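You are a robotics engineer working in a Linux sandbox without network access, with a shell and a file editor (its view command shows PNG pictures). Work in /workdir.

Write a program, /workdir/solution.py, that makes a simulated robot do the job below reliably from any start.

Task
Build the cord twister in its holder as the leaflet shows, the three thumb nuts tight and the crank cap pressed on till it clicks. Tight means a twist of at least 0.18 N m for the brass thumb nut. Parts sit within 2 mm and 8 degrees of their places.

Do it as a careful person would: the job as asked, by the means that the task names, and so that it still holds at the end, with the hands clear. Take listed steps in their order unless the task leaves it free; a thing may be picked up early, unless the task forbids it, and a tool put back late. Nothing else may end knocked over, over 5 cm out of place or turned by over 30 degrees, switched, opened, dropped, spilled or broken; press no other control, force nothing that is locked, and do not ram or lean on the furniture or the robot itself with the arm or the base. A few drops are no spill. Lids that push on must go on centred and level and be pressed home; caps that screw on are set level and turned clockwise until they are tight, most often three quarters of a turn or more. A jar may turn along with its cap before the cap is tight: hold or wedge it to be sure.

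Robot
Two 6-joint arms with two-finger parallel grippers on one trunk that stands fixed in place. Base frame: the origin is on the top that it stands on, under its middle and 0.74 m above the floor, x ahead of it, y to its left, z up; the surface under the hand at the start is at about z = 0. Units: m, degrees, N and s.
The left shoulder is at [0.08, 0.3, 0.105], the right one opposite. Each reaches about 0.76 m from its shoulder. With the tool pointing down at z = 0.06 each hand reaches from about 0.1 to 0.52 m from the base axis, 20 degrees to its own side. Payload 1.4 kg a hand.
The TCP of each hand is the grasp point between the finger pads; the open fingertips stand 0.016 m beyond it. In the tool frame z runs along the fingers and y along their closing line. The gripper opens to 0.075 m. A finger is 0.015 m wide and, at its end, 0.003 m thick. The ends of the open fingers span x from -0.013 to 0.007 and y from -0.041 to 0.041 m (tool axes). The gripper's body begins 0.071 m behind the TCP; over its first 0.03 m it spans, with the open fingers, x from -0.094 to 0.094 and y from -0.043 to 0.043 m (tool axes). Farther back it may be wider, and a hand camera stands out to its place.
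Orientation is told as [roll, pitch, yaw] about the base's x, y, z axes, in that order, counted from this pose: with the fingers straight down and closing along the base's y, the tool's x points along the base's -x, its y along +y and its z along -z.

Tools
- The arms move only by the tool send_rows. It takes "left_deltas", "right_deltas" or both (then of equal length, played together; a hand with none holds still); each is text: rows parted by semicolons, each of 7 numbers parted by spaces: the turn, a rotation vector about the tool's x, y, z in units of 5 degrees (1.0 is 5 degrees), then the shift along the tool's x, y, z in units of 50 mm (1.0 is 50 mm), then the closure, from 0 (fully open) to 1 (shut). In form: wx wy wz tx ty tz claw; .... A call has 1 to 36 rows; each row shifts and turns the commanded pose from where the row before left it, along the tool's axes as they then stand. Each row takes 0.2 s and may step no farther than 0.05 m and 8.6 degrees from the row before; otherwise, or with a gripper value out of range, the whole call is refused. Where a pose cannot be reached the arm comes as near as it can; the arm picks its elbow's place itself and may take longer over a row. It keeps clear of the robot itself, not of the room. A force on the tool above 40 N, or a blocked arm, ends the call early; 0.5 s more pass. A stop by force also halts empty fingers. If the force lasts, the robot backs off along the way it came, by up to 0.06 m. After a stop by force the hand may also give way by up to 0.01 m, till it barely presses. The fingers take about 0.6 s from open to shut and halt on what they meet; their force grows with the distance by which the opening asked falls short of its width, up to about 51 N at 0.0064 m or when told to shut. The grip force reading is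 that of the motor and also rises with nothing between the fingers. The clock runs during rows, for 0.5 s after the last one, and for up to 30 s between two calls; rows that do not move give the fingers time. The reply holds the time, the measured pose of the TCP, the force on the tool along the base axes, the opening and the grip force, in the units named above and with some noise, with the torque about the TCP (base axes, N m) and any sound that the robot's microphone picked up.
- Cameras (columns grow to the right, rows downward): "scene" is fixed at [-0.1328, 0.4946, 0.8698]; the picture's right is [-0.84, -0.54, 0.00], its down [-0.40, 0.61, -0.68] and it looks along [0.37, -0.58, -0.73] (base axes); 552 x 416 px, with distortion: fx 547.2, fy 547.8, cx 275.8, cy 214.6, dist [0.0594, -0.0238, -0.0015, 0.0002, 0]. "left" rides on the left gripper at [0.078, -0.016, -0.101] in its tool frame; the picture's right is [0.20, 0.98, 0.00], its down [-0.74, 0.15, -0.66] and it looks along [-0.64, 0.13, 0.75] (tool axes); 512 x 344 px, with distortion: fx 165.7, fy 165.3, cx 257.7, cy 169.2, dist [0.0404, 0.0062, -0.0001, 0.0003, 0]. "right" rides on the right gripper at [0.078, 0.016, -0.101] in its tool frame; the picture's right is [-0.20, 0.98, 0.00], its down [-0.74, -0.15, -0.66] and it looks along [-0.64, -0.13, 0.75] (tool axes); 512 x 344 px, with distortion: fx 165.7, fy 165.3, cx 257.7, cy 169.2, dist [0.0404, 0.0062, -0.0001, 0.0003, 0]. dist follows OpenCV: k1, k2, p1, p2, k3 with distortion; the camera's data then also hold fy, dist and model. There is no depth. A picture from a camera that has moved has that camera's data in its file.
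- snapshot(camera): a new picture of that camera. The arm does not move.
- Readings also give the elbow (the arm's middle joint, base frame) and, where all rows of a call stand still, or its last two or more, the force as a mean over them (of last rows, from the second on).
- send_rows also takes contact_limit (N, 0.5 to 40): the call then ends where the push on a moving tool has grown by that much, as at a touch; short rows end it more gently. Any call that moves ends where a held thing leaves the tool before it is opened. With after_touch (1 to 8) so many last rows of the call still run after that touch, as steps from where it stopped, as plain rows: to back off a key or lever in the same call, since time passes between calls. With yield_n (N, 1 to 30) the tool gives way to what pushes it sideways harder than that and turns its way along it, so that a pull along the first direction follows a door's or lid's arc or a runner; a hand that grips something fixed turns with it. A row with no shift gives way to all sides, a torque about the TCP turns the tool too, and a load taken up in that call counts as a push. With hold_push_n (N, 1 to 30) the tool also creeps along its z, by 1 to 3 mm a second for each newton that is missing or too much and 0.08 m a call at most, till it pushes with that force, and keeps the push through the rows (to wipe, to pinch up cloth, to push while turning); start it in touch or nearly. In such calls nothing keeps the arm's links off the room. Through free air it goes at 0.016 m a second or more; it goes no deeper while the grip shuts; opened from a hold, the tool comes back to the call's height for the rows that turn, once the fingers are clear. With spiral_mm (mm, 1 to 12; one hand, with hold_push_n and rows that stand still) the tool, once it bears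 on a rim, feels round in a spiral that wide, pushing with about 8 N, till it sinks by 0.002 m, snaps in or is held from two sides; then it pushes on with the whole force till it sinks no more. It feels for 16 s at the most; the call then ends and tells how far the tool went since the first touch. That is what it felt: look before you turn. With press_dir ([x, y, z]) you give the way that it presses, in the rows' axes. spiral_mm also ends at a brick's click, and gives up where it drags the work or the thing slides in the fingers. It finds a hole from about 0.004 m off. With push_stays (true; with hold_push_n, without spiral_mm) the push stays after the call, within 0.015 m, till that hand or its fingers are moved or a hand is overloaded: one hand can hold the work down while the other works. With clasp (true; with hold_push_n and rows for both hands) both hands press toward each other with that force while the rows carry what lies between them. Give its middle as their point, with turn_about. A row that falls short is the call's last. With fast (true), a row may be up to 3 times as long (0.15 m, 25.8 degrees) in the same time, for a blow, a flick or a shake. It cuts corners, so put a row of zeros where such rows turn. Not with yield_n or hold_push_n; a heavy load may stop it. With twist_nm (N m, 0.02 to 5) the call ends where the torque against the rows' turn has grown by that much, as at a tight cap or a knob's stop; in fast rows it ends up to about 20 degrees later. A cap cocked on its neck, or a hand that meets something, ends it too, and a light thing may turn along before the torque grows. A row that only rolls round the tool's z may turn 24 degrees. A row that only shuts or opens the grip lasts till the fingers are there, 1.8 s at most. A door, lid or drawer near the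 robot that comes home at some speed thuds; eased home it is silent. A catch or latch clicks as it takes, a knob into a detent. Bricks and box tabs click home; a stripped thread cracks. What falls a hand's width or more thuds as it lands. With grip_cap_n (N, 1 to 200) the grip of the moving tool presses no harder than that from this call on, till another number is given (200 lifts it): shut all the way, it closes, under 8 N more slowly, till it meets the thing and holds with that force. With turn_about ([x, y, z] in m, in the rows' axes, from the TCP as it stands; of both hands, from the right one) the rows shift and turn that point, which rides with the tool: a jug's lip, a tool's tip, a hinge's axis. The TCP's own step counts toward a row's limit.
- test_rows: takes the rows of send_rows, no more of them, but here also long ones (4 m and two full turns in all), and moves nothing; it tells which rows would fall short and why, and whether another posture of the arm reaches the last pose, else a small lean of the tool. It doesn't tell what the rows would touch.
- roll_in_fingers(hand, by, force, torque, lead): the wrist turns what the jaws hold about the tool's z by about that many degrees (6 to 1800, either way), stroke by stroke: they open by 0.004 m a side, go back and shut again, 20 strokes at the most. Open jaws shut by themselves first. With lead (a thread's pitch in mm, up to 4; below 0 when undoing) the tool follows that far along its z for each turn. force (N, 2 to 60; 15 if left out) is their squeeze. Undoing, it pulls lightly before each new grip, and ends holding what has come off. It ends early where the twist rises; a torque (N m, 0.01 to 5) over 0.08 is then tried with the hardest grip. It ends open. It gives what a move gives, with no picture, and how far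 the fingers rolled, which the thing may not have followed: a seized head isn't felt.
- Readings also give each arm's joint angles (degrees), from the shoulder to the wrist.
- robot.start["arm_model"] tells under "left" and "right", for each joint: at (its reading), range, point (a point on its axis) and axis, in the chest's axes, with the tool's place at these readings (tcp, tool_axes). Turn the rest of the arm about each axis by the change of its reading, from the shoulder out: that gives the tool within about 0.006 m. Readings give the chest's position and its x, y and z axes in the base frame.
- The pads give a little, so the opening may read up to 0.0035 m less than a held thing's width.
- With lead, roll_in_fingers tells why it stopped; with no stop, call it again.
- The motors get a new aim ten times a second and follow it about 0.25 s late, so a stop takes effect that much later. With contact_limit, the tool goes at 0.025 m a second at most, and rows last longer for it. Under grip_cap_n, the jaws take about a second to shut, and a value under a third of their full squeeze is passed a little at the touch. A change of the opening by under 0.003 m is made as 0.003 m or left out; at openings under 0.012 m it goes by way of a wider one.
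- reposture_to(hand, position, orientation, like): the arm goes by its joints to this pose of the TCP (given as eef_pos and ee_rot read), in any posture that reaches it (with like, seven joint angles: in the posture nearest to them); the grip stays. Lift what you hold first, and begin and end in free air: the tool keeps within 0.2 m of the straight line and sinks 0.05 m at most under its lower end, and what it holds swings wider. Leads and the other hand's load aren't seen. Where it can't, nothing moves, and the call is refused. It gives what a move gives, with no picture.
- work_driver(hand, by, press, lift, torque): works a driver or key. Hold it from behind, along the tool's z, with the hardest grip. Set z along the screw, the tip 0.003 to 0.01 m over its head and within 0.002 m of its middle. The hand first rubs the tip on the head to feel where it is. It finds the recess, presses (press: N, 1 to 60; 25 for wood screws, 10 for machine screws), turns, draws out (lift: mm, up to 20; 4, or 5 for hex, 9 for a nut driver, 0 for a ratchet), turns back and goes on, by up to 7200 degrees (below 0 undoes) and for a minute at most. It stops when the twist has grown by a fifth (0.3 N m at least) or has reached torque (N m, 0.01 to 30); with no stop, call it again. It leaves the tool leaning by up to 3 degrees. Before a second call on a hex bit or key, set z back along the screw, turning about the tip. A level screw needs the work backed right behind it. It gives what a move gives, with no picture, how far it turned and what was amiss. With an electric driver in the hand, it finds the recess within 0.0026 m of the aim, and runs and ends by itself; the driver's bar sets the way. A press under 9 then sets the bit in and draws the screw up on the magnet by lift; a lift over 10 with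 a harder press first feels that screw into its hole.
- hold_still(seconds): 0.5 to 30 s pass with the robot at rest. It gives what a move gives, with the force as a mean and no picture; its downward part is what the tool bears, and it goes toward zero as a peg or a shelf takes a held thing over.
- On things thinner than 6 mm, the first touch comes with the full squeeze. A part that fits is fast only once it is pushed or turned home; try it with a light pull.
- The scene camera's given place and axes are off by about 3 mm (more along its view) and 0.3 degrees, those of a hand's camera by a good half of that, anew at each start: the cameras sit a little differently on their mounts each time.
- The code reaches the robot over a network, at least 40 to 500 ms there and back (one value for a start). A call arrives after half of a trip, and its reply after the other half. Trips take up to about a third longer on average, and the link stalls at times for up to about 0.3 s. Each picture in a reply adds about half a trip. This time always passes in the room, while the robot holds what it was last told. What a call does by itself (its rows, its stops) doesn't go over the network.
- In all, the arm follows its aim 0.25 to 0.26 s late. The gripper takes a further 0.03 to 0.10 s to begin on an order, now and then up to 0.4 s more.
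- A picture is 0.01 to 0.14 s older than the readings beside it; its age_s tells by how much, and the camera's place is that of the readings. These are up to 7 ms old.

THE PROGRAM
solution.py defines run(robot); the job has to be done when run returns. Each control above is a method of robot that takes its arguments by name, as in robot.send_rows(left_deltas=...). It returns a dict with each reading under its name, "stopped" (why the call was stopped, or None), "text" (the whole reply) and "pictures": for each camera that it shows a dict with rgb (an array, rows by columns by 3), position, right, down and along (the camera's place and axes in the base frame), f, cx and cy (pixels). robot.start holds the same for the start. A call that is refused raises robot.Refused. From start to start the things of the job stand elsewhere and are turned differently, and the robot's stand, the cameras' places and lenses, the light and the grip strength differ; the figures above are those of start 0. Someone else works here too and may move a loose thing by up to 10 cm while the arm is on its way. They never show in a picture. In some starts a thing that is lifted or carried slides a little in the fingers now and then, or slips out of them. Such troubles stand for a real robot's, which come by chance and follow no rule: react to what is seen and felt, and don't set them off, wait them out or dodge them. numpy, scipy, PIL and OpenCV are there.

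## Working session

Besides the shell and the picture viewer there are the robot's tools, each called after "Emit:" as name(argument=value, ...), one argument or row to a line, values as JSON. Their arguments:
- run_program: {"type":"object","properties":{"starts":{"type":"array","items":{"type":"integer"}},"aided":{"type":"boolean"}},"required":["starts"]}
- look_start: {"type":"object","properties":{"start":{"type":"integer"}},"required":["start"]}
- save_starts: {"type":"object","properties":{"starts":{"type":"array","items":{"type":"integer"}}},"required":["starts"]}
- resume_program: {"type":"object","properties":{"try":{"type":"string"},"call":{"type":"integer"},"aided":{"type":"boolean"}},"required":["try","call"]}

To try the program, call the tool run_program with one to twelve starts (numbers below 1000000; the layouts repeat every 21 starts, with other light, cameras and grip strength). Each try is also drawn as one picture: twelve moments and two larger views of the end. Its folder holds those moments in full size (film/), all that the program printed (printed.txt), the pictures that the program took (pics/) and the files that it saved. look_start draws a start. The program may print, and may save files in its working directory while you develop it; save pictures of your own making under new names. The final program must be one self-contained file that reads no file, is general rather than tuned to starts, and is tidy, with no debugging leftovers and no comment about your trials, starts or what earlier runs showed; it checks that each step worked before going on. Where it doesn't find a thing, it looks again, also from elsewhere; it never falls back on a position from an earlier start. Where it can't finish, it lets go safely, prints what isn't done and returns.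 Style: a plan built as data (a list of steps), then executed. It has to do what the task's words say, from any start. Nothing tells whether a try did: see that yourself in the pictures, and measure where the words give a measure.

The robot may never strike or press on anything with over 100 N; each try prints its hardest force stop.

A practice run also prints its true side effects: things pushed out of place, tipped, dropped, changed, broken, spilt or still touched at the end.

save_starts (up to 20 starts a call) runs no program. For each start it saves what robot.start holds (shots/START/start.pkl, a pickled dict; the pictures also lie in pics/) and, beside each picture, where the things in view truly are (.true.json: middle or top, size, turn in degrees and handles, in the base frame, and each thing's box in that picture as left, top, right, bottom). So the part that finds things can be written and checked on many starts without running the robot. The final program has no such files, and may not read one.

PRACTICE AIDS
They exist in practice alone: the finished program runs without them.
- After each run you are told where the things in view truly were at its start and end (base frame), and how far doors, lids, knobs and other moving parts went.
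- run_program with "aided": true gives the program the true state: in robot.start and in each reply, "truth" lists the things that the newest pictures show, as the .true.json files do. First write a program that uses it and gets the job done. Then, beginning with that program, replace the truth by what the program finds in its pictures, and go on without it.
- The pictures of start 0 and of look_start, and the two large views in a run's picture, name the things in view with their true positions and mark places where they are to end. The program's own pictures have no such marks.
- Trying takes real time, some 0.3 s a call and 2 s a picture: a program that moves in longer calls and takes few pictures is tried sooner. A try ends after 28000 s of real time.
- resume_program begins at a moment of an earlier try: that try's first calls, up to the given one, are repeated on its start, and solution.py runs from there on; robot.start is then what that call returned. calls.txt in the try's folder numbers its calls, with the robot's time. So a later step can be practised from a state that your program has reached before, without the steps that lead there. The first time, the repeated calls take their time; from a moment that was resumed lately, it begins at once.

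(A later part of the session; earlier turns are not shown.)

```bash
cd /workdir; cat src/p_job.py
```

```text
# ---------------------------------------------------------------- the job

@dataclass(frozen=True)
class Seat:
    """Where a part belongs (mm, in the holder's frame), how far over that it first meets its mate, and how it gets home."""

    kind: Kind
    at: tuple
    z: float
    mouth: float
    method: callable
    force: float = 2
    yaws: tuple = tuple(range(0, 360, 15))
    headroom: float = 10
    sweep: float = 0

    @property
    def rise(self):
        return self.mouth + self.headroom

    def frames(self, origin):
        return origin @ pose(axis_turn(2, np.radians(self.yaws)), np.array([*self.at, self.z]) * MM)

    def has(self, part, origin):
        frames = self.frames(origin)
        if part.kind is self.kind and part.kind.either_way_up:
            part.frame = realigned(part.kind, frames[0], part.frame)
        steps = np.abs(difference(part.frame, frames))
        upright = tilt_of(part.frame) < 8 * DEG if part.kind.round else steps[:, 3:].max(1).min() < (2 if part.kind is PADDLE else 8) * DEG
        return part.kind is self.kind and steps[0, :3].max() < 3.5 * MM and upright


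class Job(Bench):
    """The steps of the job. Each one checks its result, and may be begun again after a trouble."""

    def __init__(self, robot):
        super().__init__(robot)
        self.handling, self.lifted, self.pinion_phase = None, None, 0.0

    def begin(self, move):
        self.handling = Handling(self, move)
        return self.handling

    def recover(self):
        if self.handling:
            self.handling.abandon()
        self.handling = None

    def find_parts(self):
        self.search(self.views)
        if self.missing():
            self.search(self.look_around(place(self.origin, (-0.04, 0, 0.03)), 0.15, (50, 75), *[(22, 45)] * 3))

    def find_the_rest(self):
        self.seek(KINDS)

    def make_sure(self, kinds):
        """Looks closely at the loose parts that were seen poorly or lie oddly, and seeks those that are gone."""
        for searches in range(4):
            for part in self.loose():
                odd = np.abs(tilt_of(part.frame) / DEG - np.array(part.kind.rests)).min() > 6
                if part.kind in kinds and part in self.parts and not part.inspected and (odd or part.score < SURE or part.kind is CAP):
                    self.inspect(part)
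            lacking = [kind for kind in kinds if not self.loose(kind)]
            if self.last_seen:
                self.seek_near()
            elif lacking and searches < 3:
                self.seek(lacking)
            else:
                break

    def near_holder(self):
        return [part for part in self.loose() if norm((part.heart - self.origin[:3, 3])[:2]) < 0.12 + part.kind.size]

    def grasp_cost(self, part, *without, extra=(), arms=None):
        """How hard a part is to take, if some others were gone or some more solids were there."""
        things = [other.solids for other in self.parts if other is not part and other not in without]
        return Planner(self, part, np.array(sum(things, [*self.room, *self.supports, *extra])), arms).grasp_cost()

    def locate_paddle(self):
        """Finds the paddle anew after it has been let go, and notes whether it sits in its holder."""
        paddle = self.paddle
        views = self.look_around(paddle.heart, 0.16, (60, 88), (35, 60), (35, 60))
        guesses = paddle.frame, find_paddle(views, 9, 180)[0]
        fits = [fit_edges(PADDLE, guess, views, self.solids(paddle), (6, 4) + FINE, spread(6, 6)) for guess in guesses]
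        paddle.frame = max(fits, key=lambda fit: fit[1])[0]
        step = np.abs(difference(paddle.frame, self.origin))
        if norm(step[:2]) < 3.5 * MM and step[2] < 2 * MM and norm(step[3:5]) < 1.5 * DEG and step[5] < 4 * DEG:
            self.origin = paddle.frame = flat_pose(*paddle.frame[:2, 3], yaw_of(paddle.frame))
            paddle.seated = True

    def paddle_lift(self, arms=None):
        planner = Planner(self, self.paddle, arms=arms)
        return best_move(self.paddle, planner.takes, planner.holds(self.origin[None], PADDLE_SEAT.rise * MM))

    def take_paddle(self, arms=None):
        """Lifts the paddle by its handle, unless a hand holds it already."""
        if self.lifted and self.lifted.arm.opening < 2 * MM:
            self.lifted.abandon()
            self.lifted = None
        if not self.lifted:
            if not self.paddle.seated:
                self.locate_paddle()
            self.paddle.confirmed, move = True, self.paddle_lift(arms) or self.paddle_lift()
            if not move:
                raise Trouble("the paddle cannot be lifted")
            self.begin(replace(move, way_up=PADDLE_SEAT.rise * MM * UP)).take()
            self.lifted, self.handling = self.handling, None

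    def uncover(self, parts):
        """Has the paddle held aside by the hand that is less needed for some parts."""
        def cost(arm):
            lift = self.paddle_lift([arm])
            return (lift.cost if lift else 99) + sum(self.grasp_cost(part, self.paddle, arms=[self.other(arm)]) for part in parts)

        self.take_paddle(None if self.lifted else [min(self.arms, key=cost)])
        self.lifted.hold_aside()

    def lift_paddle(self):
        """Takes the paddle aside if a part is trapped under it, or may be hidden there."""
        trapped = [part for part in self.near_holder() if self.grasp_cost(part) > max(6, 3 + self.grasp_cost(part, self.paddle))]
        if self.paddle.seated and not self.missing() and not trapped:
            return
        self.uncover(trapped)
        self.parts = [part for part in self.parts if part.score >= LIKELY or part not in self.near_holder()]
        views = self.look_around(place(self.origin, 20 * MM * UP), 0.17, (70, 88), *[(40, 70)] * 3)
        self.search(views)
        for part in self.near_holder():
            found = identify(part.kind.lead.colour, part.heart, views, self.solids(part))
            if found.score > SURE:
                self.parts.remove(part)
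                self.admit(found)

    def clear_holder(self):
        """Moves away the parts that could hardly be taken from beside the finished twister."""
        twister = [*PADDLE.solids(self.origin), post(self.origin, 66, (DECK, 106)), post(self.origin, 8, (DECK, 135))]
        for _ in range(14):
            self.make_sure({part.kind for part in self.near_holder()})
            costs = {part: (self.grasp_cost(part), self.grasp_cost(part, extra=twister)) for part in self.near_holder()}
            hemmed = [part for part, (now, later) in costs.items() if later > max(4, now + 1.5) or (later > 12 and self.lifted)]
            if not hemmed:
                break
            part = min(hemmed, key=lambda part: costs[part][0])
            if self.lifted and costs[part][0] > 12 > 4 + self.grasp_cost(part, self.paddle, arms=[self.lifted.arm]):
                self.replace_paddle()
                self.uncover([part])
            self.move_away(part)

    def replace_paddle(self):
        if self.paddle.seated:
            return
        self.take_paddle()
        self.lifted.carry(PADDLE_SEAT.rise, False)
        self.lifted.slide_in(PADDLE_SEAT)
        self.lifted.release()
        self.lifted = None
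        self.locate_paddle()
        if not self.paddle.seated:
            raise Trouble("the paddle does not sit in its holder")

    def relay(self, move):
        self.begin(move).take()
        self.handling.lay_down()
        self.handling = None

    def move_away(self, part):
        move = Planner(self, part).towards(next(seat for seat in SEATS if seat.kind is part.kind), False)[0]
        if move:
            self.relay(move)
        else:
            self.shove(part)

    def shove(self, part):
        push = Planner(self, part).shove()
        if not push:
            raise Trouble(f"a {part.kind.name} cannot be reached where it lies")
        arm, (above, start, end, away), shift = push
        self.park(arm)
        arm.set_jaws(0)
        self.go(arm, arm.joints(above))
        part.score, part.inspected, part.confirmed = LIKELY, False, False
        try:
            arm.settle(start, 1.5 * MM)
            arm.glide(end, 4 * MM)
            part.frame = shifted(part.frame, shift)
        finally:
            arm.glide(shifted(arm.tool, away[:3, 3] - end[:3, 3]))

    def make_room(self, part):
        """Takes away a neighbour that hems a part in, or else pushes the part itself."""
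        for other in self.loose():
            near = other is not part and norm(other.heart - part.heart) < part.kind.size + other.kind.size + 50 * MM
            if near and self.grasp_cost(part, other) < min(8, self.grasp_cost(part) - 3) and self.grasp_cost(other) < 8:
                return self.move_away(other)
        self.shove(part)

    def fit(self, seat):
        """Brings a loose part of the right kind into a seat, by way of the table if it has to be turned over."""
        for _ in range(6):
            self.make_sure([seat.kind])
            parts = sorted(self.loose(seat.kind), key=lambda part: -part.score)
            if not parts:
                raise Unfinished(f"a {seat.kind.name} was not found")
            for part in parts:
                if seat.has(part, self.origin):
                    part.frame, part.seated = min(seat.frames(self.origin), key=lambda frame: norm(difference(frame, part.frame))), True
                    return
            plans = (Planner(self, part).towards(seat) for part in parts)
            move, direct = next((plan for plan in plans if plan[0]), (None, False))
            if not move:
                self.make_room(parts[0])
            elif direct:
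                self.begin(move).take()
                return self.bring_home(seat)
            else:
                self.relay(move)
        raise Trouble(f"no good hold was found for a {seat.kind.name}")

    def bring_home(self, seat):
        handling = self.handling
        for tries_left in (2, 1, 0):
            try:
                handling.carry(seat.rise)
                seat.method(handling, seat)
                break
            except Stuck:
                if not tries_left:
                    raise
                handling.withdraw(seat.rise)
        handling.release()
        handling.confirm()
        self.handling = None

    def align_pinions(self):
        """Turns the pinions till their teeth stand alike, so that the drive gear can mesh with all three."""
        pinions = [part for part in self.parts if part.kind is PINION]
        for _ in range(6):
            views = self.look_at(place(self.origin, 77 * MM * UP), 0.12, (78, 90))
            for view in views:
                register(view, self.origin, [], self.solids())
            if not views:
                continue
            phases = np.array([tooth_phase(PINION, pose(self.origin[:3, :3], part.frame[:3, 3]), views, self.solids(part))[0] for part in pinions])
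            middle = min(phases, key=lambda phase: np.abs(wrap(phases - phase, 30 * DEG)).sum())
            offsets = wrap(phases - middle, 30 * DEG)
            if np.ptp(offsets) < 7 * DEG:
                self.pinion_phase = middle + (offsets.max() + offsets.min()) / 2
                return
            worst = np.abs(offsets).argmax()
            self.spin(pinions[worst], np.delete(offsets, worst).mean() - offsets[worst])
        raise Trouble("the pinions' teeth could not be aligned")

    def spin(self, part, angle):
        planner = Planner(self, part)
        for holds in planner.takes:
            holds.costs += awkwardness(holds.arm, holds.frames @ flat_pose(0, 0, 1.5 * angle) @ holds.hands[:, None])
            holds.costs[holds.grips != part.kind.grips[1]] = np.inf
        move = planner.pick_up()
        if not move:
            raise Trouble(f"a {part.kind.name} cannot be turned")
        handling = self.begin(move)
        handling.grasp()
        first = handling.spin
        handling.sweep(0, angle, 0)
        handling.sweep(angle, 2 * angle + first - handling.spin, 0)
        handling.release()
        self.handling = None

    def fit_drive(self, seat):
        self.make_sure([DRIVE])
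        if all(norm((part.heart - self.origin[:3, 3])[:2]) > DECK_RADIUS * MM for part in self.loose(DRIVE)):
            self.align_pinions()
        self.fit(seat)

    def tighten(self, seat):
        frame = seat.frames(self.origin)[0]
        part = min((part for part in self.parts if part.kind is NUT), key=lambda part: norm(part.heart - frame[:3, 3]))
        part.frame = frame
        move, stroke = max((widest_stroke(arm, part, self.solids(part)) for arm in self.arms), key=lambda choice: choice[1])
        if stroke < 60 * DEG:
            raise Unfinished("there is no room to turn a thumb nut")
        self.begin(move).screw_down(stroke)
        self.handling.confirm()
        self.handling = None

    def stand_clear(self):
        for arm in self.arms:
            self.park(arm)

    def give_up(self):
        """Puts down what the hands hold and takes them away, as far as that can be done."""
        for action in (self.recover, self.recover, *[self.replace_paddle] * bool(self.lifted), self.stand_clear):
            with contextlib.suppress(Trouble, Unfinished, ValueError):
                action()


@dataclass(frozen=True)
class Step:
    name: str
    action: callable
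    seat: Seat = None


PADDLE_SEAT = Seat(PADDLE, (0, 0), 0, 9, Handling.slide_in, yaws=(0,), headroom=16)
BUSH_SEATS = [Seat(BUSH, tuple(at), 51, 8, Handling.slip_in, force=8) for at in BUSH_HOLES]
PINION_SEATS = [Seat(PINION, tuple(at), 31.5, 36, Handling.slip_in, yaws=tuple(range(0, 360, 30))) for at in BUSH_HOLES]
DRIVE_SEAT = Seat(DRIVE, (0, 0), 51, 9, Handling.mesh_in, force=3, headroom=23)
SPACER_SEATS = [Seat(SPACER, tuple(at), DECK, 47, Handling.slip_in) for at in STUDS]
COVER_SEAT = Seat(COVER, (0, 0), 87, 44, Handling.steer_down, force=3, yaws=(0, 120, 240), headroom=12)
NUT_STARTS = [Seat(NUT, tuple(at), 97.5, 8.5, Handling.slip_in) for at in STUDS]
NUT_SEATS = [replace(seat, z=92) for seat in NUT_STARTS]
CRANK_SEAT = Seat(CRANK, (0, 0), 110, 21, Handling.turn_in, force=4, yaws=(-90,), headroom=12, sweep=100)
CAP_SEAT = Seat(CAP, (0, 0), 122, 9, Handling.click_on)
SEATS = (*BUSH_SEATS, *PINION_SEATS, DRIVE_SEAT, *SPACER_SEATS, COVER_SEAT, *NUT_STARTS, CRANK_SEAT, CAP_SEAT)

PLAN = (
    Step("survey the table", Job.survey),
    Step("find the parts", Job.find_parts),
    Step("lift the paddle off parts under it", Job.lift_paddle),
    Step("clear the holder", Job.clear_holder),
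    Step("paddle in its holder", Job.replace_paddle),
    Step("find the other parts", Job.find_the_rest),
    *(Step(f"bush {k + 1}", Job.fit, seat) for k, seat in enumerate(BUSH_SEATS)),
    *(Step(f"pinion {k + 1}", Job.fit, seat) for k, seat in enumerate(PINION_SEATS)),
    Step("drive gear", Job.fit_drive, DRIVE_SEAT),
    *(Step(f"spacer {k + 1}", Job.fit, seat) for k, seat in enumerate(SPACER_SEATS)),
    Step("cover", Job.fit, COVER_SEAT),
    *(Step(f"thumb nut {k + 1} on its stud", Job.fit, seat) for k, seat in enumerate(NUT_STARTS)),
    *(Step(f"thumb nut {k + 1} tight", Job.tighten, seat) for k, seat in enumerate(NUT_SEATS)),
    Step("crank", Job.fit, CRANK_SEAT),
    Step("crank cap", Job.fit, CAP_SEAT),
    Step("hands clear", Job.stand_clear),
)
TRIES = 8


def carry_out(job, step):
    for _ in range(TRIES):
        try:
            job.recover()
            return step.action(job, step.seat) if step.seat else step.action(job)
        except (Trouble, ValueError) as trouble:
            print(f"{step.name}: {trouble}")
    raise Unfinished("it went wrong too often")


def run(robot):
    job = Job(robot)
    for done, step in enumerate(PLAN):
        try:
            carry_out(job, step)
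        except Unfinished as reason:
            job.give_up()
            print(f"Stopped at '{step.name}': {reason}. Not done: " + ", ".join(left.name for left in PLAN[done:-1]) + ".")
            return
    print("The cord twister is built.")
```

```bash
cd /workdir; cat src/k_plan.py; cat src/m_bench.py
```

```text
# ---------------------------------------------------------------- choosing a grasp

APPROACH = 35 * MM
LET_GO = 6 * MM
SPARE_OPENINGS = np.array([14, 8, 5]) * MM
RELAY_RISE = 15 * MM
NUT_OPENING = 36 * MM


@dataclass
class Move:
    """How one arm takes a part and where it brings it. The ways are offsets from the tool's poses."""

    arm: Arm
    part: Part
    grip: Grip
    hand: np.ndarray
    cost: float
    start: np.ndarray
    opening: float
    way_in: np.ndarray
    way_up: np.ndarray
    goal: np.ndarray
    way_out: np.ndarray


def spins(count):
    return pose(axis_turn(2, np.arange(count) * 2 * math.pi / count))


@functools.lru_cache(maxsize=None)
def pinches(kind):
    """Ways to pinch a kind of part: the tool in its frame, the grips, and costs. Round parts are pinched along their y."""
    found = []
    for grip in kind.grips:
        leans = np.arange(-180, 180, 7.5) if kind.round else np.arange(-90, 91, 15) if grip.dislike > 3 else np.arange(-45, 46, 7.5)
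        heights = np.linspace(*grip.z, 3 + int(np.ptp(grip.z) / 16))
        lean, height, depth = (column.ravel() for column in np.meshgrid(np.radians(leans), heights, (5, 9, 12, 14)))
        rotations = axis_turn(1, lean) @ TOOL_DOWN
        hands = pose(rotations, (height[:, None] * UP - rotations[..., 2] * depth[:, None]) * MM)
        x, _, z = np.moveaxis(place(inverse(hands), np.linspace(*grip.z, 40)[:, None] * UP * MM), -1, 0) / MM
        contact = ((z < 15) & (z > -8) & (x < 5.5) & (x > -5 - (16 - z) / 3)).mean(1) * np.ptp(grip.z)
        costs = grip.dislike + 0.3 * ramp(contact, 14, 7) + 3 * ramp(contact, 6, 3) ** 2
        if grip.lean is not None:
            costs += np.abs(lean / DEG - grip.lean) / 8
        for spin in spins(1 if kind.round else 2 if grip.flat else 18):
            spun = shifted(spin @ hands, grip.x * MM * EX)
            good = (contact > 3) & (hand_cloud(round(grip.width + 3), 1).clearance(spun, kind.solids(WORLD)) > 0.9 * MM)
            found.append((spun[good], np.full(good.sum(), grip), costs[good]))
    return joined(found)


def like_frames(kind, frame, count=24):
    """All frames in which a part would look as it does in this one."""
    if not kind.round:
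        return frame[None]
    axis = frame[:3, 2]
    level = unit(np.cross(UP, axis) + 1e-6 * unit(np.cross(axis, frame[:3, 0])))
    frames = pose(np.stack([np.cross(level, axis), level, axis], 1), frame[:3, 3]) @ spins(count)
    return np.concatenate([frames, frames @ pose(TOOL_DOWN, kind.height * UP)]) if kind.either_way_up else frames


def tightness(room):
    """The cost of passing something closely."""
    return np.where(room > 0.6 * MM, 4 * ramp(room, 3.5 * MM, 0.6 * MM) ** 2 + 0.5 * ramp(room, 8 * MM, 0), np.inf)


def awkwardness(arm, tools):
    """The cost of tool poses for an arm: leaning, stretching, nearing the joints' limits, and a flat line of sight."""
    q = arm.joints(tools)
    slack = arm.slack(q)
    cost = (1.5 * ramp(slack, 9 * DEG, 2 * DEG) ** 2 + ramp(q[..., 2], 65 * DEG, 25 * DEG) + 0.2 * ramp(np.abs(q[..., 4]), 0, 60 * DEG)
            + 0.6 * (1 + tools[..., 2, 2]) + 2 * ramp(tools[..., 2, :3] @ arm.told_mount[:3, 3], 85 * MM, 10 * MM))
    return np.where(slack > 2 * DEG, cost, np.inf)


def clearest_way(arm, tool, ways, solids, opening, load=None):
    """Of straight ways from a tool pose, the one of least cost, and that cost."""
    shares = np.array([0.15, 0.3, 0.5, 0.75, 1])[:, None]
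    q = arm.joints(shifted(tool, np.array(ways)[:, None] * shares))
    room = arm.clearance(np.nan_to_num(q), solids, opening).reshape(len(ways), -1)
    costs = tightness(room.min(1)) + 2 * ramp(room[:, -1], 12 * MM, 0) + np.where(arm.slack(q).min(1) > DEG, 0, np.inf)
    if load:
        room = load.clearance(shifted(tool, np.array([0 * UP, *ways])[:, None] * shares), solids).reshape(-1, len(shares))
        costs += 3 * ramp(room[1:].min(1), min(room[0, 0], 0), min(room[0, 0], 0) - 3 * MM) + ramp(room[1:, -1], 8 * MM, 0)
    return ways[costs.argmin()], costs.min()


class Holds:
    """The costs for an arm of each pinch at each of some frames: to take a part there or, given a rise, to bring it there.

    The costs start as lower bounds. Only the promising ones are checked, first for room, then for ways in and out.
    """

    def __init__(self, arm, kind, frames, solids, rise=None, sweep=0, choices=None):
        self.arm, self.kind, self.frames, self.solids, self.rise = arm, kind, frames, solids, rise
        self.hands, self.grips, costs = choices or pinches(kind)
        tilts = frames[:, 2] @ self.hands
        corners = np.concatenate([corners.reshape(-1, 3) for corners, _ in hand_pieces(0.02, arm.sign)])
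        self.over_table = tightness((tilts[..., :3] @ corners.T).min(-1) + tilts[..., 3])
        pinch, frame = np.nonzero((tilts[..., 2] < -0.3) & (self.over_table < np.inf))
        tools = frames[frame] @ self.hands[pinch]
        own = awkwardness(arm, tools)
        own = own / 2 + costs[pinch] if rise is None else np.maximum(own, awkwardness(arm, shifted(tools, rise * UP)))
        if sweep:
            turns = pose(axis_turn(2, np.outer((1, -1), np.linspace(0, sweep, 5))))[:, :, None]
            own = np.maximum(own, awkwardness(arm, shifted(frames[frame] @ turns @ self.hands[pinch], rise * UP / 2)).max(1).min(0))
        self.costs = np.full(tilts.shape[:2], np.inf)
        self.costs[pinch, frame] = own + self.over_table[pinch, frame]
        self.openings, self.ways = np.zeros(self.costs.shape), {}

    def shun(self, failures):
        """Makes tool poses near those of failed grasps dearer."""
        for failed in failures:
            near = inverse(failed) @ self.frames @ self.hands[:, None]
            self.costs += 2.5 * (norm(near[..., :3, 3]) < 25 * MM) * (np.trace(near[..., :3, :3], axis1=-2, axis2=-1) > 2.8)

    def check_room(self, pinch, frame):
        q = self.arm.joints(self.frames[frame] @ self.hands[pinch])
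        openings = self.grips[pinch[0]].width * MM + (SPARE_OPENINGS if self.rise is None else np.array([LET_GO]))
        costs = np.array([tightness(self.arm.clearance(q, self.solids, opening)) + extra for opening, extra in zip(openings, (0, 0.6, 2))])
        self.costs[pinch, frame] += costs.min(0) - self.over_table[pinch, frame]
        self.openings[pinch, frame] = openings[costs.argmin(0)]

    def check_ways(self, pinch, frame):
        arm, tool, width = self.arm, self.frames[frame] @ self.hands[pinch], self.grips[pinch].width * MM
        backs = [APPROACH * unit(share * UP - (1 - share) * tool[:3, 2]) for share in (0, 0.5, 1)]
        with_part = np.concatenate([self.solids, self.kind.solids(self.frames[frame])])
        empty, first = clearest_way(arm, tool, backs + [0.6 * way for way in backs], with_part, self.openings[pinch, frame])
        if self.rise is None:
            load, lifts = Cloud(place(inverse(self.hands[pinch]), self.kind.points)), [0.7 * way for way in backs[::-1]]
            sunk = self.kind.points[signed_distance(self.solids, place(self.frames[frame], self.kind.points)).min(1) < -2.5 * MM]
            if len(sunk) and self.frames[frame][2, 2] > 0.9:
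                lifts = [(sunk[:, 2].max() + 20 * MM) * UP]
            laden, second = clearest_way(arm, tool, lifts, self.solids, width, load)
        else:
            laden, second = clearest_way(arm, tool, [self.rise * UP], self.solids, width)
            second = max(second, tightness(arm.clearance(arm.joints(tool), self.solids, width)[0]))
        self.ways[pinch, frame] = empty, laden
        self.costs[pinch, frame] += (first + second) / 2 - 0.5

    def best(self, other):
        """The best pinch and frame together with the holds at the move's other end; None if that took more checking."""
        total = self.costs + other.costs.min(1, keepdims=True)
        best = np.unravel_index(total.argmin(), total.shape)
        if best in self.ways or total[best] == np.inf:
            return best
        if self.openings[best]:
            self.check_ways(*best)
        else:
            total[(self.openings > 0) | (self.grips != self.grips[best[0]])[:, None]] = np.inf
            self.check_room(*np.unravel_index(np.argsort(total, None, "stable")[:min(64, np.isfinite(total).sum())], total.shape))
        return None


def least_cost(take, bring):
    return (take.costs.min(1) + bring.costs.min(1)).min()


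def best_move(part, takes, brings, limit=np.inf):
    """The cheapest move, given each arm's holds at both ends; None if there is none under the limit."""
    for _ in range(300):
        take, bring = min(zip(takes, brings), key=lambda ends: least_cost(*ends))
        if least_cost(take, bring) >= limit:
            return None
        first = take.best(bring)
        last = first and bring.best(take)
        if last and first[0] == last[0]:
            return Move(take.arm, part, take.grips[first[0]], take.hands[first[0]], least_cost(take, bring), take.frames[first[1]],
                        take.openings[first], *take.ways[first], bring.frames[last[1]], bring.ways[last][0])
    return None


class Planner:
    """Finds moves for one part among the things on the bench."""

    def __init__(self, bench, part, solids=None, arms=None):
        self.bench, self.part, self.kind, self.arms = bench, part, part.kind, arms or bench.free_arms
        self.solids = bench.solids(part) if solids is None else solids
        self.takes = self.holds(like_frames(part.kind, part.frame))
        for holds in self.takes:
            holds.shun(bench.failed_grasps)

    def holds(self, frames, rise=None, sweep=0):
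        return [Holds(arm, self.kind, frames, self.solids, rise, sweep) for arm in self.arms]

    def pick_up(self):
        return best_move(self.part, self.takes, self.takes)

    def grasp_cost(self):
        move = self.pick_up()
        return move.cost / 2 if move else 20

    def shove(self):
        """A push with closed fingers that gives the part more room: the arm, the tool's four poses, and the part's shift."""
        part, solids, draw = self.part, self.solids, self.bench.random.uniform
        offsets, cloud, best = place(part.frame, self.kind.points) - part.heart, Cloud(self.kind.points), (np.inf, None)
        for way in heading(draw(0, 1) + np.arange(12) * 30 * DEG):
            room = cloud.clearance(shifted(part.frame, (np.arange(0, 51, 5)[:, None] * way + 3 * UP) * MM), solids)
            shift = 5 * MM * (np.cumprod(room > min(room[0], MM) - 1.5 * MM).sum() - 1) * way
            rotations = tool_rotation(draw(-math.pi, math.pi, 1500), draw(-0.9, 0.9, 1500), draw(-0.7, 0.7, 1500))
            tips = pose(rotations, part.heart + max(offsets[:, 2].min() + 6 * MM, -4 * MM) * UP - 16 * MM * rotations[..., 2])
            start = shifted(tips, ((offsets @ way).min() - draw(4, 12, (1500, 1)) * MM) * way)
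            end = shifted(tips, shift - (self.kind.lead.span + 4) * MM * way)
            tools = np.stack([shifted(start, APPROACH * UP), start, end, shifted(end, APPROACH * UP - 3 * MM * way)], 1)
            for arm in self.arms if norm(shift) > 12 * MM else []:
                costs = awkwardness(arm, tools).max(1)
                some = np.argsort(costs)[:min(150, np.isfinite(costs).sum())]
                q = arm.joints(tools[some])
                way_down = np.linspace(q[:, 0], q[:, 1], 3), np.r_[solids, part.solids]
                way_on = np.concatenate([np.linspace(q[:, 1], q[:, 2], 4), q[None, :, 3]]), solids
                costs = costs[some] + sum(tightness(arm.clearance(path, things, 0).reshape(path.shape[:2]).min(0)) for path, things in (way_down, way_on))
                if len(some) and costs.min() < best[0]:
                    cost = costs.min() + Planner(self.bench, Part(self.kind, shifted(part.frame, shift)), solids).grasp_cost() - 40 * norm(shift) + 2
                    best = min(best, (cost, (arm, tools[some[costs.argmin()]], shift)), key=lambda choice: choice[0])
        return best[1]

    def towards(self, seat, at_once=True):
        """The next move that takes the part towards a seat, and whether it ends there.

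        Where no single grasp serves well, the part is first put down elsewhere, turned so that the next grasp does.
        """
        part, takes = self.part, self.takes
        seats = self.holds(seat.frames(self.bench.origin), seat.rise * MM, seat.sweep * DEG)
        best = best_move(part, takes, seats) if at_once else None
        direct, limit = True, best.cost - 2.5 if best else np.inf
        if limit < 1.5:
            return best, direct
        stops = [[self.holds(like_frames(self.kind, frame, 8 if abs(frame[2, 2]) > 0.9 else 2), rise) for rise in (RELAY_RISE, None)]
                 for frame in self.bench.resting_places(part)]

        def onward(stop):
            return min(min(map(least_cost, stop[1], seats)), 9 + 2 * min(np.sort(holds.costs.min(1))[:60].clip(0, 5).mean() for holds in stop[1]))

        for _ in range(min(25, len(stops))):
            bounds = [min(map(least_cost, takes, stop[0])) + onward(stop) for stop in stops]
            if min(bounds) >= limit - 0.3:
                break
            stop = stops.pop(np.argmin(bounds))
            move = best_move(part, takes, stop[0], limit - onward(stop))
            if move:
                best_move(part, stop[1], seats, limit - move.cost)
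                if move.cost + onward(stop) < limit:
                    best, direct, limit = move, False, move.cost + onward(stop)
        return best, direct


def widest_stroke(arm, part, solids):
    """How an arm can best turn a nut on its stud: the move that begins a stroke, and the stroke's angle."""
    best, frames = (None, 0), part.frame @ spins(72)
    for lean in (-13, -6, -20, 0):
        rotation = axis_turn(1, lean * DEG) @ TOOL_DOWN
        hand = pose(rotation, (11 * UP - 8 * rotation[:, 2]) * MM)
        q = arm.joints(shifted(frames @ hand, np.array([0, 20])[:, None, None] * MM * UP))
        free = (arm.slack(q).min(0) > 5 * DEG) & (arm.clearance(np.nan_to_num(q[0]), solids, NUT_OPENING) > MM)
        runs, count = ndimage.label(np.tile(free, 2))
        for run in (np.flatnonzero(runs == k + 1) for k in range(count)):
            angle = (len(run) - 1) // 6 * 30 * DEG
            if angle > best[1]:
                start = frames[run[len(run) // 2 + round(angle / DEG / 10)] % 72]
                best = Move(arm, part, NUT.grips[0], hand, 0, start, NUT_OPENING, 20 * MM * UP, None, start, 20 * MM * UP), angle
    return best


# ---------------------------------------------------------------- the bench

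SURVEY = {
    "right": ((-14, -24, 116, 80, 8, 46), (-26, 10, 88, 78, -10, 100), (-66, -24, 116, 72, 8, 98),
              (22, -2, 106, 48, -6, 110), (46, 30, 64, 78, -14, 112), (56, -26, 116, 72, 2, -56),
              (46, 34, 52, 80, 8, -12), (-24, -8, 118, 82, 34, -74), (-58, 38, 58, 70, 40, -80),
              (-40, 24, 74, 78, 20, -90), (-8, 16, 76, 80, -4, -112), (-22, 14, 80, 82, -4, -50),
              (-4, -18, 112, 78, -8, -40)),
    "left": ((-70, 46, 34, 82, 6, -82), (-64, -32, 120, 70, 2, 62), (-34, 10, 84, 82, 10, 114),
             (-28, 40, 56, 76, -42, 108), (-56, -20, 112, 74, -2, 24), (-30, 8, 88, 74, -4, -18),
             (-40, -8, 106, 74, 10, -58), (-28, 14, 84, 70, 16, -104), (-34, 4, 102, 40, 10, -108),
             (-52, 38, 58, 76, 32, -114), (-80, 24, 68, 82, 0, -94))}


SURE, LIKELY, FAINT = 0.64, 0.47, 0.3


class Bench:
    """The two arms and all that is known of what stands on the table."""

    def __init__(self, robot):
        self.arms = [Arm(robot, side) for side in ("right", "left")]
        self.random = np.random.default_rng(0)
        self.origin, self.paddle, self.rack = WORLD, None, None
        self.room, self.supports, self.parts, self.views = [], [TABLE], [], []
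        self.failed_grasps, self.last_seen = [], []

    def other(self, arm):
        return self.arms[arm is self.arms[0]]

    @property
    def free_arms(self):
        return [arm for arm in self.arms if not arm.held]

    def loose(self, kind=None):
        return [part for part in self.parts if not part.seated and part.kind in ((kind,) if kind else KINDS)]

    def missing(self):
        """The kinds of which too few parts have been recognised well."""
        return [kind for kind in KINDS if sum(part.kind is kind and part.score >= LIKELY for part in self.parts) < kind.count]

    def solids(self, without=None):
        """All that stands on the table, with the arms that hold something; without a given part and the arm that holds it."""
        things = [part.solids for part in self.parts if part is not without]
        things += [arm.solids() for arm in self.arms if arm.held and arm.held is not without]
        return np.array(sum(things, self.room + self.supports))

    def obstacles(self, arm):
        """What an arm must keep clear of; while parts are missing, also the space that they might take."""
        unknown = [block(WORLD, (0, 900), (-900, 900), (0, 45))] if self.missing() else []
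        if DRIVE in self.missing() or PINION in self.missing():
            unknown.append(block(self.origin, (-200, 200), (80, 480), (0, 90)))
        return np.array([*self.solids(arm.held), *unknown])

    def park(self, arm):
        if not arm.held and arm.effort(arm.parked) > 0.15:
            arm.travel(arm.parked, np.r_[self.obstacles(arm), self.other(arm).solids()])

    def go(self, arm, q, load=None, rest=1):
        """Moves an arm to joint positions, with the other one out of its way."""
        self.park(self.other(arm))
        arm.travel(q, np.r_[self.obstacles(arm), self.other(arm).solids()], load, rest)

    def look(self, arm):
        view = arm.look()
        view.arm_solids = np.array(self.other(arm).solids())
        return view

    def look_at(self, target, distance, elevations, unlike=(), along=None, arms=None, part=None):
        """Takes a picture of a point, or of a part there: from a side other than those of the given views, or along an axis."""
        choices, hiding = [], self.solids(part)[signed_distance(self.solids(part), target) > 3 * MM]
        for arm in arms or self.free_arms:
            q, eyes = arm.viewpoints(target, (distance, distance + 0.09), elevations)
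            sights = unit(eyes - target)
            cost = 0.25 * arm.effort(q) + 8 * norm(eyes - target) + 0.6 * (arm.effort(arm.parked) < 0.1)
            cost += sum(3 * ramp(angle_between(sights, view.eye - target), 70 * DEG, 0) ** 2 for view in unlike)
            cost += 0 if along is None else 5 * (1 - np.abs(sights @ along))
            solids = self.obstacles(arm)
            for some in np.array_split(np.argsort(cost), 1 + len(cost) // 32):
                clear = [k for k in some[arm.clearance(q[some], solids) > 14 * MM] if in_sight(hiding, eyes[k], target[None], 6 * MM)[0]]
                if clear:
                    choices.append((cost[clear[0]], arm, q[clear[0]]))
                    break
        if not choices:
            return []
        _, arm, q = min(choices, key=lambda choice: choice[0])
        self.go(arm, q, rest=2)
        return [self.look(arm)]

    def look_around(self, target, distance, *elevations):
        """Takes pictures of a point from different sides, one for each range of elevations."""
        views = []
        for some in elevations:
            views += self.look_at(target, distance, some, views)
        return views

    def survey(self):
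        """Looks over the table with both hands, finds the paddle and the boards, and learns where the arms truly are."""
        for arm in self.arms:
            arm.follow([arm.q - (0, 14 * DEG, 0, 0, 0, 0), arm.parked])
        for arm in self.arms:
            for q in np.radians(SURVEY[arm.side]):
                arm.follow([q], rest=2)
                self.views.append(self.look(arm))
            arm.follow([arm.parked])
        self.find_origin()
        for arm in self.arms:
            close = []
            for elevations in ((55, 85), (35, 55), (25, 40), (45, 70), (25, 45)):
                close += self.look_at(place(self.origin, DECK * MM * UP), 0.11, elevations, close, arms=[arm])
            self.views += close
        self.anchor(Survey(self.arms, self.views), (2, 1.5, 1, 0.7, 0.6, 0.5, 0.4))
        self.find_boards()

    def find_origin(self):
        survey = Survey(self.arms, self.views)
        survey.adjust((8, 6, 4, 3, 2, 1.5, 1, 0.7))
        self.origin, match = find_paddle(self.views)
        if match < 0.5:
            raise Unfinished("the paddle was not found in its holder")
        survey.carry(pose(position=-self.origin[2, 3] * UP))
        self.origin[2, 3] = 0
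        for tolerances in ((3, 2, 2), (1.5, 1), (1, 0.7)):
            self.anchor(survey, tolerances)
        self.lay_out()

    def lay_out(self):
        self.room = room_solids(self.origin, find_leaflet(self.views, self.origin))
        self.supports = [TABLE] + holder_solids(self.origin)

    def anchor(self, survey, tolerances):
        """Ties the views to the paddle's edges, then turns the whole solution so that the arms' feet are where they belong."""
        solids = PADDLE.solids(self.origin)
        survey.adjust(tolerances, lambda view, tolerance: paddle_equations(view, self.origin, solids, tolerance))
        right, left = (arm.foot + arm.errors[6:9] for arm in self.arms)
        motion = pose(position=BASE_X * EX) @ inverse(flat_pose(*(right + left)[:2] / 2, math.atan2(right[0] - left[0], left[1] - right[1])))
        survey.carry(motion)
        self.origin = motion @ self.origin
        self.paddle = Part(PADDLE, self.origin, seated=True)
        self.parts = [self.paddle]

    def find_boards(self):
        """Learns each camera's colour cast from the grey table, and finds the loose boards beside the holder."""
        ground = level_grid((0.12, 0.2), (-0.35, 0.2), 6 * MM).reshape(-1, 3)
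        for arm in self.arms:
            shown = [(view, view.project(ground[view.local(ground)[:, 2] > 0])) for view in self.views if view.arm is arm]
            colours = np.concatenate([sample(view.rgb, pixels[view.shows(pixels)]) for view, pixels in shown])
            arm.tint = np.median(colours / colours[:, 1:2].clip(1), 0)
        self.lay_out()
        for kind in (TRAY, RACK):
            views = nearest_views(self.views, place(self.origin, kind.heart + 0.06 * UP), self.solids(), 12)
            self.rack = fit_edges(kind, self.origin, views, self.solids(), (8, 8, 6, 4, 3, 2, 1.5, 1), spread((20, 20, 0.05), (0.05, 0.05, 8)))[0]
            self.supports += kind.solids(self.rack)

    def admit(self, part):
        """Takes a found part into stock, unless it is known already or there are enough better ones of its kind."""
        alike = [other for other in self.parts if other.kind.lead.colour == part.kind.lead.colour]
        if part.score > FAINT and all(signed_distance(other.solids, part.heart).min() > MM for other in alike):
            self.parts.append(part)
            if sum(other.kind is part.kind for other in self.parts) > part.kind.count:
                self.parts.remove(min(self.loose(part.kind), key=lambda other: other.score))

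    def search(self, views):
        """Finds missing parts in some views, and looks closely at the doubtful finds."""
        def wanted():
            return {kind.lead.colour for kind in self.missing()}

        bearers = self.supports + [solid for part in self.parts if part.seated for solid in part.solids]
        leads = colour_leads(views, lying_places(self.origin, self.solids(), bearers), sorted(wanted()), self.solids()) if wanted() else []
        for vote, colour, point in leads:
            if colour in wanted() and vote > 0.2 and all(signed_distance(part.solids, point).min() > 4 * MM for part in self.parts):
                self.admit(identify(colour, point, views, self.solids()))
        for part in sorted(self.loose(), key=lambda part: part.heart[1]):
            if part.score < LIKELY and part in self.parts and not part.inspected:
                self.inspect(part, views)

    def inspect(self, part, views=()):
        """Looks at a part from close by and recognises it anew. Gives what was found, if anything."""
        close, found = [], part
        for heights in (((55, 88), (30, 55)), ((25, 45), (40, 70))):
            for elevations in heights:
                along = found.frame[:3, 2] if found.kind is CAP and elevations is heights[0] else None
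                elevations = elevations if along is None else (25, 88)
                close += self.look_at(part.heart, 0.09 + 1.2 * part.kind.size, elevations, close, along, part=part)
            found = identify(part.kind.lead.colour, part.heart, [*close, *views], self.solids(part))
            if found.score > SURE or found.score < FAINT / 2:
                break
        self.parts.remove(part)
        found.inspected = True
        if found.score > (FAINT + LIKELY) / 2:
            self.admit(found)
        if part.kind in self.missing() and part.score >= LIKELY:
            self.last_seen.append(part.heart)
        return found if found in self.parts else None

    def seek_near(self):
        """Looks for parts around the places from which they have gone."""
        for place_seen in self.last_seen[:]:
            self.last_seen.pop(0)
            if self.missing():
                self.search(self.look_around(place_seen * (1, 1, 0) + 0.09 * UP, 0.15, (65, 88), (45, 88), (45, 88), (35, 70)))

    def seek(self, kinds):
        """Looks for missing parts all over the table, first where it has been seen least."""
        spots = list(place(self.origin, level_grid((-0.22, 0.24), (-0.3, 0.31), 0.15, 20 * MM)).reshape(-1, 3))
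        while spots and set(kinds) & set(self.missing()):
            seen = [sum(norm(view.eye - spot) ** -2 for view in nearest_views(self.views, spot, self.solids(), 4)) for spot in spots]
            self.search(self.look_around(spots.pop(np.argmin(seen)), 0.17, *[(35, 85)] * 3))

    def resting_places(self, part, more_tilts=(), count=260):
        """Frames in which a part could be put down: on free table or, if small, on the rack's high step."""
        kind, random, solids = part.kind, self.random, self.solids(part)
        tilts = [tilt for tilt in kind.rests if tilt < 180 or part.frame[2, 2] < -0.7] + [90] * (90 in kind.rests) + list(more_tilts)
        turns = axis_turn(2, random.uniform(0, 2 * math.pi, count)) @ axis_turn(1, np.radians(random.choice(tilts, count)))
        spots = place(self.origin, random.uniform((-0.22, -0.28, 0), (-0.13, 0.32, 0), (count, 3)))
        if kind.size < 0.02:
            spots[::3] = place(self.rack, random.choice(RACK_SPOTS, len(spots[::3])) * MM)
        frames = pose(turns, spots - turns @ kind.middle)
        frames[:, 2, 3] += spots[:, 2] - place(frames, kind.points)[..., 2].min(1)
        around = signed_distance(solids, place(frames, kind.middle))
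        around[signed_distance(solids, spots - MM * UP) < 0] = np.inf
        return frames[around.min(1) > kind.size + 12 * MM]
```

```bash
cd /workdir; cat src/e_arm.py; cat src/g_paddle.py | head -60
```

```text
# ---------------------------------------------------------------- moving an arm

class Trouble(Exception):
    """Something went otherwise than planned; the step may be tried again."""


class Unfinished(Exception):
    """The job cannot go on."""


ROW_SHIFT, ROW_TURN = 0.05, 5 * DEG
STIFFNESS = np.array([80.0, 80, 80, 10, 10, 10])


def between(a, b, shift=0.01, angle=4 * DEG):
    """Poses on the straight way from a to b, without a."""
    step = difference(b, a)
    count = max(1, math.ceil(norm(step[:3]) / shift), math.ceil(norm(step[3:]) / angle))
    return np.array([nudged(a, step * (k + 1) / count) for k in range(count)])


def joint_steps(a, b, angle=3 * DEG):
    return np.linspace(a, b, 2 + int(np.abs(b - a).max() / angle))[1:]


class Arm(Body):
    """An arm's readings, the pose it was last told to take, and its basic moves."""

    def __init__(self, robot, side):
        super().__init__(side, robot.start)
        self.limits[2, 0] = 25 * DEG
        self.robot, self.claw, self.trim, self.held = robot, 0.0, np.zeros(3), None
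        self.random, self.clicked = np.random.default_rng(1), False
        self.parked = np.radians((-45 * self.sign, -40, 118, 50, 0, 0))
        upper_arm = (chain(self.parked)[1][:2] + self.foot) * (1, -1, 1)
        self.hull = np.concatenate([skin(corners, 35) for corners, _ in hand_pieces(0.03, self.sign)[-4:]])
        self.neighbour = np.array([rod(*upper_arm, 80), post(WORLD, 85, (0, 140), upper_arm[0, :2] / MM)])
        self.note(robot.start)
        self.command = self.read

    def note(self, reply):
        self.read = self.read_pose(reply)
        self.q = self.told_joints(self.read)
        self.opening = reply[self.side + "_opening"]
        self.twist = reply[self.side + "_ft_torque"][2]
        self.clicked |= any(sound in line for line in reply["text"].split("\n") if "heard" in line for sound in ("snap", "click"))
        self.reply = reply

    @property
    def tool(self):
        return self.true_pose(self.q)

    def play(self, steps, **options):
        """Sends poses, in the terms of the readings, and finger openings as rows. Gives why it stopped early, if it did."""
        rows = []
        for step in steps:
            if np.isscalar(step):
                self.claw, step = 1 - min(step, OPEN) / OPEN, self.command
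            for told in between(self.command, step, 0.048, (25 if options.get("fast") else 8.4) * DEG):
                way, self.command = inverse(self.command) @ told, told
                rows.append(" ".join(f"{value:.5f}" for value in (*turn_vector(way[:3, :3]) / ROW_TURN, *way[:3, 3] / ROW_SHIFT, self.claw)))
        for first in range(0, len(rows), 36):
            try:
                self.note(self.robot.send_rows(**{self.side + "_deltas": ";".join(rows[first:first + 36])}, **options))
            except self.robot.Refused as refusal:
                raise Unfinished(f"a move was refused: {refusal}") from None
            if self.reply["stopped"] or "out of reach" in self.reply["text"]:
                self.command = self.read
                return self.reply["stopped"] or "out of reach"
        return None

    def move(self, steps, **options):
        stopped = self.play(steps, **options)
        if stopped:
            raise Trouble(f"the {self.side} arm was {stopped.split(';')[0]}")

    def follow(self, corners, solids=None, load=None, rest=0):
        """Moves through joint positions, the slower the nearer things are, since the arm cuts corners."""
        told = [self.command]
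        for a, b in zip([self.told_joints(self.command), *corners], corners):
            q = joint_steps(a, b, 0.25 * DEG)
            room = np.full(len(q), Cloud.FAR) if solids is None else np.repeat(self.clearance(q[::8], solids, load=load), 8)
            paces = np.maximum(ndimage.minimum_filter1d(room, 33) / Cloud.FAR, 0.55) ** 2
            fine = self.told_pose(q)
            for here, beyond, pace in zip(fine, fine[1:], paces):
                step = difference(beyond, told[-1])
                if norm(step[:3]) > 0.042 * pace or norm(step[3:]) > 8 * DEG * math.sqrt(pace):
                    told.append(here)
            told.append(fine[-1])
        self.move(told[1:] + told[-1:] * rest)
        self.trim = np.zeros(3)

    def travel(self, goal, solids, load=None, rest=0):
        self.follow(self.route(goal, solids, load), solids, load, rest)

    def aim(self, tool, push=(0, 0, 0), point=(0, 0, 0)):
        """The pose to ask for so that the soft joints rest at a true pose while a point of the tool pushes.

        At the end of the arm's reach the tool leans outward about that point.
        """
        tool = shifted(tool, self.trim)
        outward = np.cross(unit((tool[:3, 3] - self.foot) * (1, 1, 0)), UP)
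        for lean in np.arange(0, 16) * DEG:
            q = self.joints(turned_about(tool, place(tool, point), lean * outward))
            points, axes, told = joint_axes(q)
            q = q + dot(axes, np.cross(place(told, point) - points, push)) / STIFFNESS
            q[4:] = np.clip(q[4:], *self.limits[4:].T)
            if self.slack(q) >= 0:
                return self.told_pose(q)
        raise Trouble(f"out of the {self.side} arm's reach")

    def glide(self, tool, stride=8 * MM, rest=0, **load):
        """Moves straight to a true pose."""
        goal = self.aim(tool, **load)
        self.move([*between(self.command, goal, stride), *[goal] * rest])

    def settle(self, tool, within=0.8 * MM, point=(0, 0, 0), tries=3):
        """Moves to a true pose and makes up for the joints' friction until a point of the tool is there."""
        self.glide(tool, rest=1)
        for _ in range(tries):
            miss = place(tool, point) - place(self.tool, point)
            if norm(miss) < within:
                break
            self.trim = self.trim + 0.7 * miss
            self.glide(tool)

    def set_jaws(self, opening, **options):
        self.play([opening], **options)

    def look(self):
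        view = View(self.robot.snapshot(camera=self.side)["pictures"][self.side], self)
        view.q, view.pose = self.q, self.mount
        cover_up(view, [skin(corners, 10) for corners, _ in hand_pieces(self.opening, self.sign)[:-2]], 4)
        view.pose = self.camera(self.q)
        return view

    def solids(self):
        tool, (shoulder, elbow, pitch, cross) = self.true_chain(self.q)
        return hand_solids(tool, self.opening, self.sign) + [rod(shoulder, elbow, 50), rod(elbow, pitch, 50), rod(pitch, cross, 45)]

    def clearance(self, q, solids, opening=None, load=None):
        """The room around the arm, its hand and a load (a cloud in the tool frame) at joint positions."""
        q = np.reshape(q, (-1, 6))
        tool, centres = self.true_chain(q)
        hand = hand_cloud(round((self.opening if opening is None else opening) / MM), self.sign)
        solids = np.r_[np.reshape(solids, (-1, 16)), self.neighbour]
        shares = np.linspace(0, 1, 7)[:, None]
        links = np.concatenate([centres[:, k, None] * (1 - shares) + centres[:, k + 1, None] * shares for k in (1, 2)], 1)
        own = segment_gap(place(tool, self.hull), centres[:, 0], centres[:, 1]) - 0.042
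        room = [hand.clearance(tool, solids), signed_distance(solids, links).min((1, 2), initial=1) - 0.045, own.min(1, initial=1)]
        return np.min(room + ([load.clearance(tool, solids)] if load else []), 0)

    def effort(self, q, start=None):
        return norm((q - (self.q if start is None else start)) * (1.5, 1.5, 1.5, 1, 1, 0.6))

    def route(self, goal, solids, load=None):
        """Joint positions to pass on a clear way to a goal: straight if possible, else lifted or round about."""
        if self.slack(goal) < 0:
            raise Trouble(f"out of the {self.side} arm's reach")
        ends = np.array([self.q, goal])
        end_room, end_slack = self.clearance(ends, solids, load=load), self.slack(ends).min()

        def clear(q):
            wanted = np.minimum(margin, (end_room - MM + 2.5 * margin * self.effort(q[:, None], ends)).min(1))
            return (self.clearance(q, solids, load=load) >= wanted) & (self.slack(q) > min(end_slack - DEG, DEG))

        lift = np.array([0, -1, 0, 0, 0, 0]) * DEG
        raised = self.joints(shifted(self.true_pose(ends)[:, None], np.array([[20], [45], [80]]) * MM * UP))
        lifted = np.concatenate([*raised, *(ends[:, None] + np.array([[6], [13], [22], [35]]) * lift)])
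        for count, margin in ((0, 26 * MM), (50, 22 * MM), (50, 14 * MM), (200, 9 * MM)):
            draw = self.random.uniform(0, 1, (2, count, 1))
            stops = np.r_[lifted, ends[0] + (ends[1] - ends[0]) * draw[0] + 45 * lift * draw[1] + self.random.normal(0, 16 * DEG, (count, 6))]
            stops = stops[self.slack(stops) > DEG]
            stops = np.r_[ends, stops[clear(stops)]]
            costs, known = self.effort(stops[:, None], stops) ** (1 + count / 300) + 0.1, set()
            for _ in range(30 + count):
                before, way = sparse.csgraph.dijkstra(costs, indices=1, return_predecessors=True)[1], [0]
                while before[way[-1]] >= 0:
                    way.append(before[way[-1]])
                for a, b in set(zip(way, way[1:])) - known:
                    q = joint_steps(stops[a], stops[b], 2 * DEG)
                    if not all(clear(q[k::3]).all() for k in range(min(3, len(q)))):
                        costs[a, b] = costs[b, a] = 0
                        break
                    known.add((a, b))
                else:
                    if len(way) > 1:
                        return stops[way[1:]]
                    break
        raise Trouble(f"no clear way for the {self.side} arm")

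    def viewpoints(self, target, distances, elevations, count=4000):
        """Reachable joint positions from which the camera shows a point, clear of the fingers; and the eyes."""
        draw = self.random.uniform
        back = (axis_turn(2, draw(0, 2 * math.pi, count)) @ axis_turn(1, math.pi / 2 - np.radians(draw(*elevations, count))))
        off_middle = axis_turn(0, np.radians(draw(-30, -17, count))) @ axis_turn(1, np.radians(draw(-15, 15, count)))
        rotation = back @ TOOL_DOWN @ axis_turn(2, draw(0, 2 * math.pi, count)) @ off_middle
        eyes = target + back[:, :, 2] * draw(*distances, (count, 1))
        q = self.joints(pose(rotation, eyes) @ inverse(self.mount))
        reached = self.slack(q) > 4 * DEG
        return q[reached], eyes[reached]


# ---------------------------------------------------------------- the paddle and its holder

DECK, DECK_RADIUS = 59, 68
BUSH_HOLES = 36 * heading(np.radians([0, 120, -120]))[:, :2]
STUDS = 52 * heading(np.radians([60, -60, 180]))[:, :2]
RACK_SPOTS = np.array([(15, 167, 44), (15, 222, 44)])
TABLE = block(WORLD, (-200, 900), (-900, 900), (-100, 0))
LEAFLET = pose(axis_turn(1, 29 * DEG), (0.18, 0, 0))
DECK_HOLES = [(at, 6) for at in BUSH_HOLES] + [((0, 0), 4.2)]


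def mosaic(views, grid, channel):
    """The mean of a colour measure over the views that show each point of a grid."""
    total, count = np.zeros(grid.shape[:-1]), np.zeros(grid.shape[:-1])
    for view in views:
        pixels = view.project(grid)
        weight = view.shows(pixels) * (view.local(grid)[..., 2] > 0) / norm(grid - view.eye) ** 4
        total += weight * channel(sample(view.rgb, pixels))
        count += weight
    return (total / np.maximum(count, 1e-9)).astype(np.float32)


def find_paddle(views, lowest=DECK - 18, askew=28):
    """The paddle's frame, found as a light wooden disc with holes; and how well it matches."""
    step = 3 * MM
    patch = level_grid((-27 * step, 27.5 * step), (-27 * step, 27.5 * step), step) / MM
    best = -1, None
    for height in np.arange(lowest, DECK + 19, 6) * MM:
        grid = level_grid((0.14, 0.56), (-0.5, 0.3), step, height) if askew < 90 else level_grid((0, 0.65), (-0.65, 0.5), step, height)
        wood = mosaic(views, grid, lambda image: image[..., 0] - image[..., 2])
        for yaw in np.radians(np.arange(-askew, askew + 1, 4)):
            at = (patch @ axis_turn(2, yaw))[..., :2]
            light = np.maximum(np.clip((DECK_RADIUS - norm(at)) / 4 + 0.5, 0, 1), (at[..., 0] < 0) & (np.abs(at[..., 1]) < 15))
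            holes = sum(np.clip((radius - norm(at - middle)) / 4 + 0.5, 0, 1) for middle, radius in DECK_HOLES)
            match = cv2.matchTemplate(wood, (light - 2 * holes).astype(np.float32), cv2.TM_CCOEFF_NORMED)
            i, j = np.unravel_index(match.argmax(), match.shape)
            if match[i, j] > best[0]:
                best = match[i, j], flat_pose(*grid[i + 27, j + 27, :2], yaw, height - DECK * MM)
    return best[1], best[0]


def holder_solids(frame):
    legs = [block(frame @ flat_pose(0, 0, angle), (58, 79), (-9.5, 9.5), (10, 56)) for angle in np.radians([60, -60, 150, -150])]
    return legs + [block(frame, (-125, 90), (-85, 85), (0, 10)), block(frame, (-122, -100), (-26, 26), (10, DECK))]


def find_leaflet(views, frame):
    """How far to the left of the holder the leaflet's middle stands (mm), by the two dark prints in its lowest row."""
    across, up = np.meshgrid(np.arange(-400, 400, 4), np.arange(48, 84, 6), indexing="ij")
    white = mosaic(views, place(frame @ LEAFLET, np.stack([0 * up, across, up], -1) * MM), lambda image: image.min(-1)).mean(1)
    along = np.arange(-200, 201, 4)
    prints = (np.abs(along + 125) < 22) | (np.abs(along - 17) < 40)
    return across[np.correlate(white, prints.mean() - prints).argmax() + len(along) // 2, 0]


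def room_solids(frame, leaflet=0):
    """The robot's own stand, the leaflets and the neighbouring kits."""
    leaflets = frame @ LEAFLET
```

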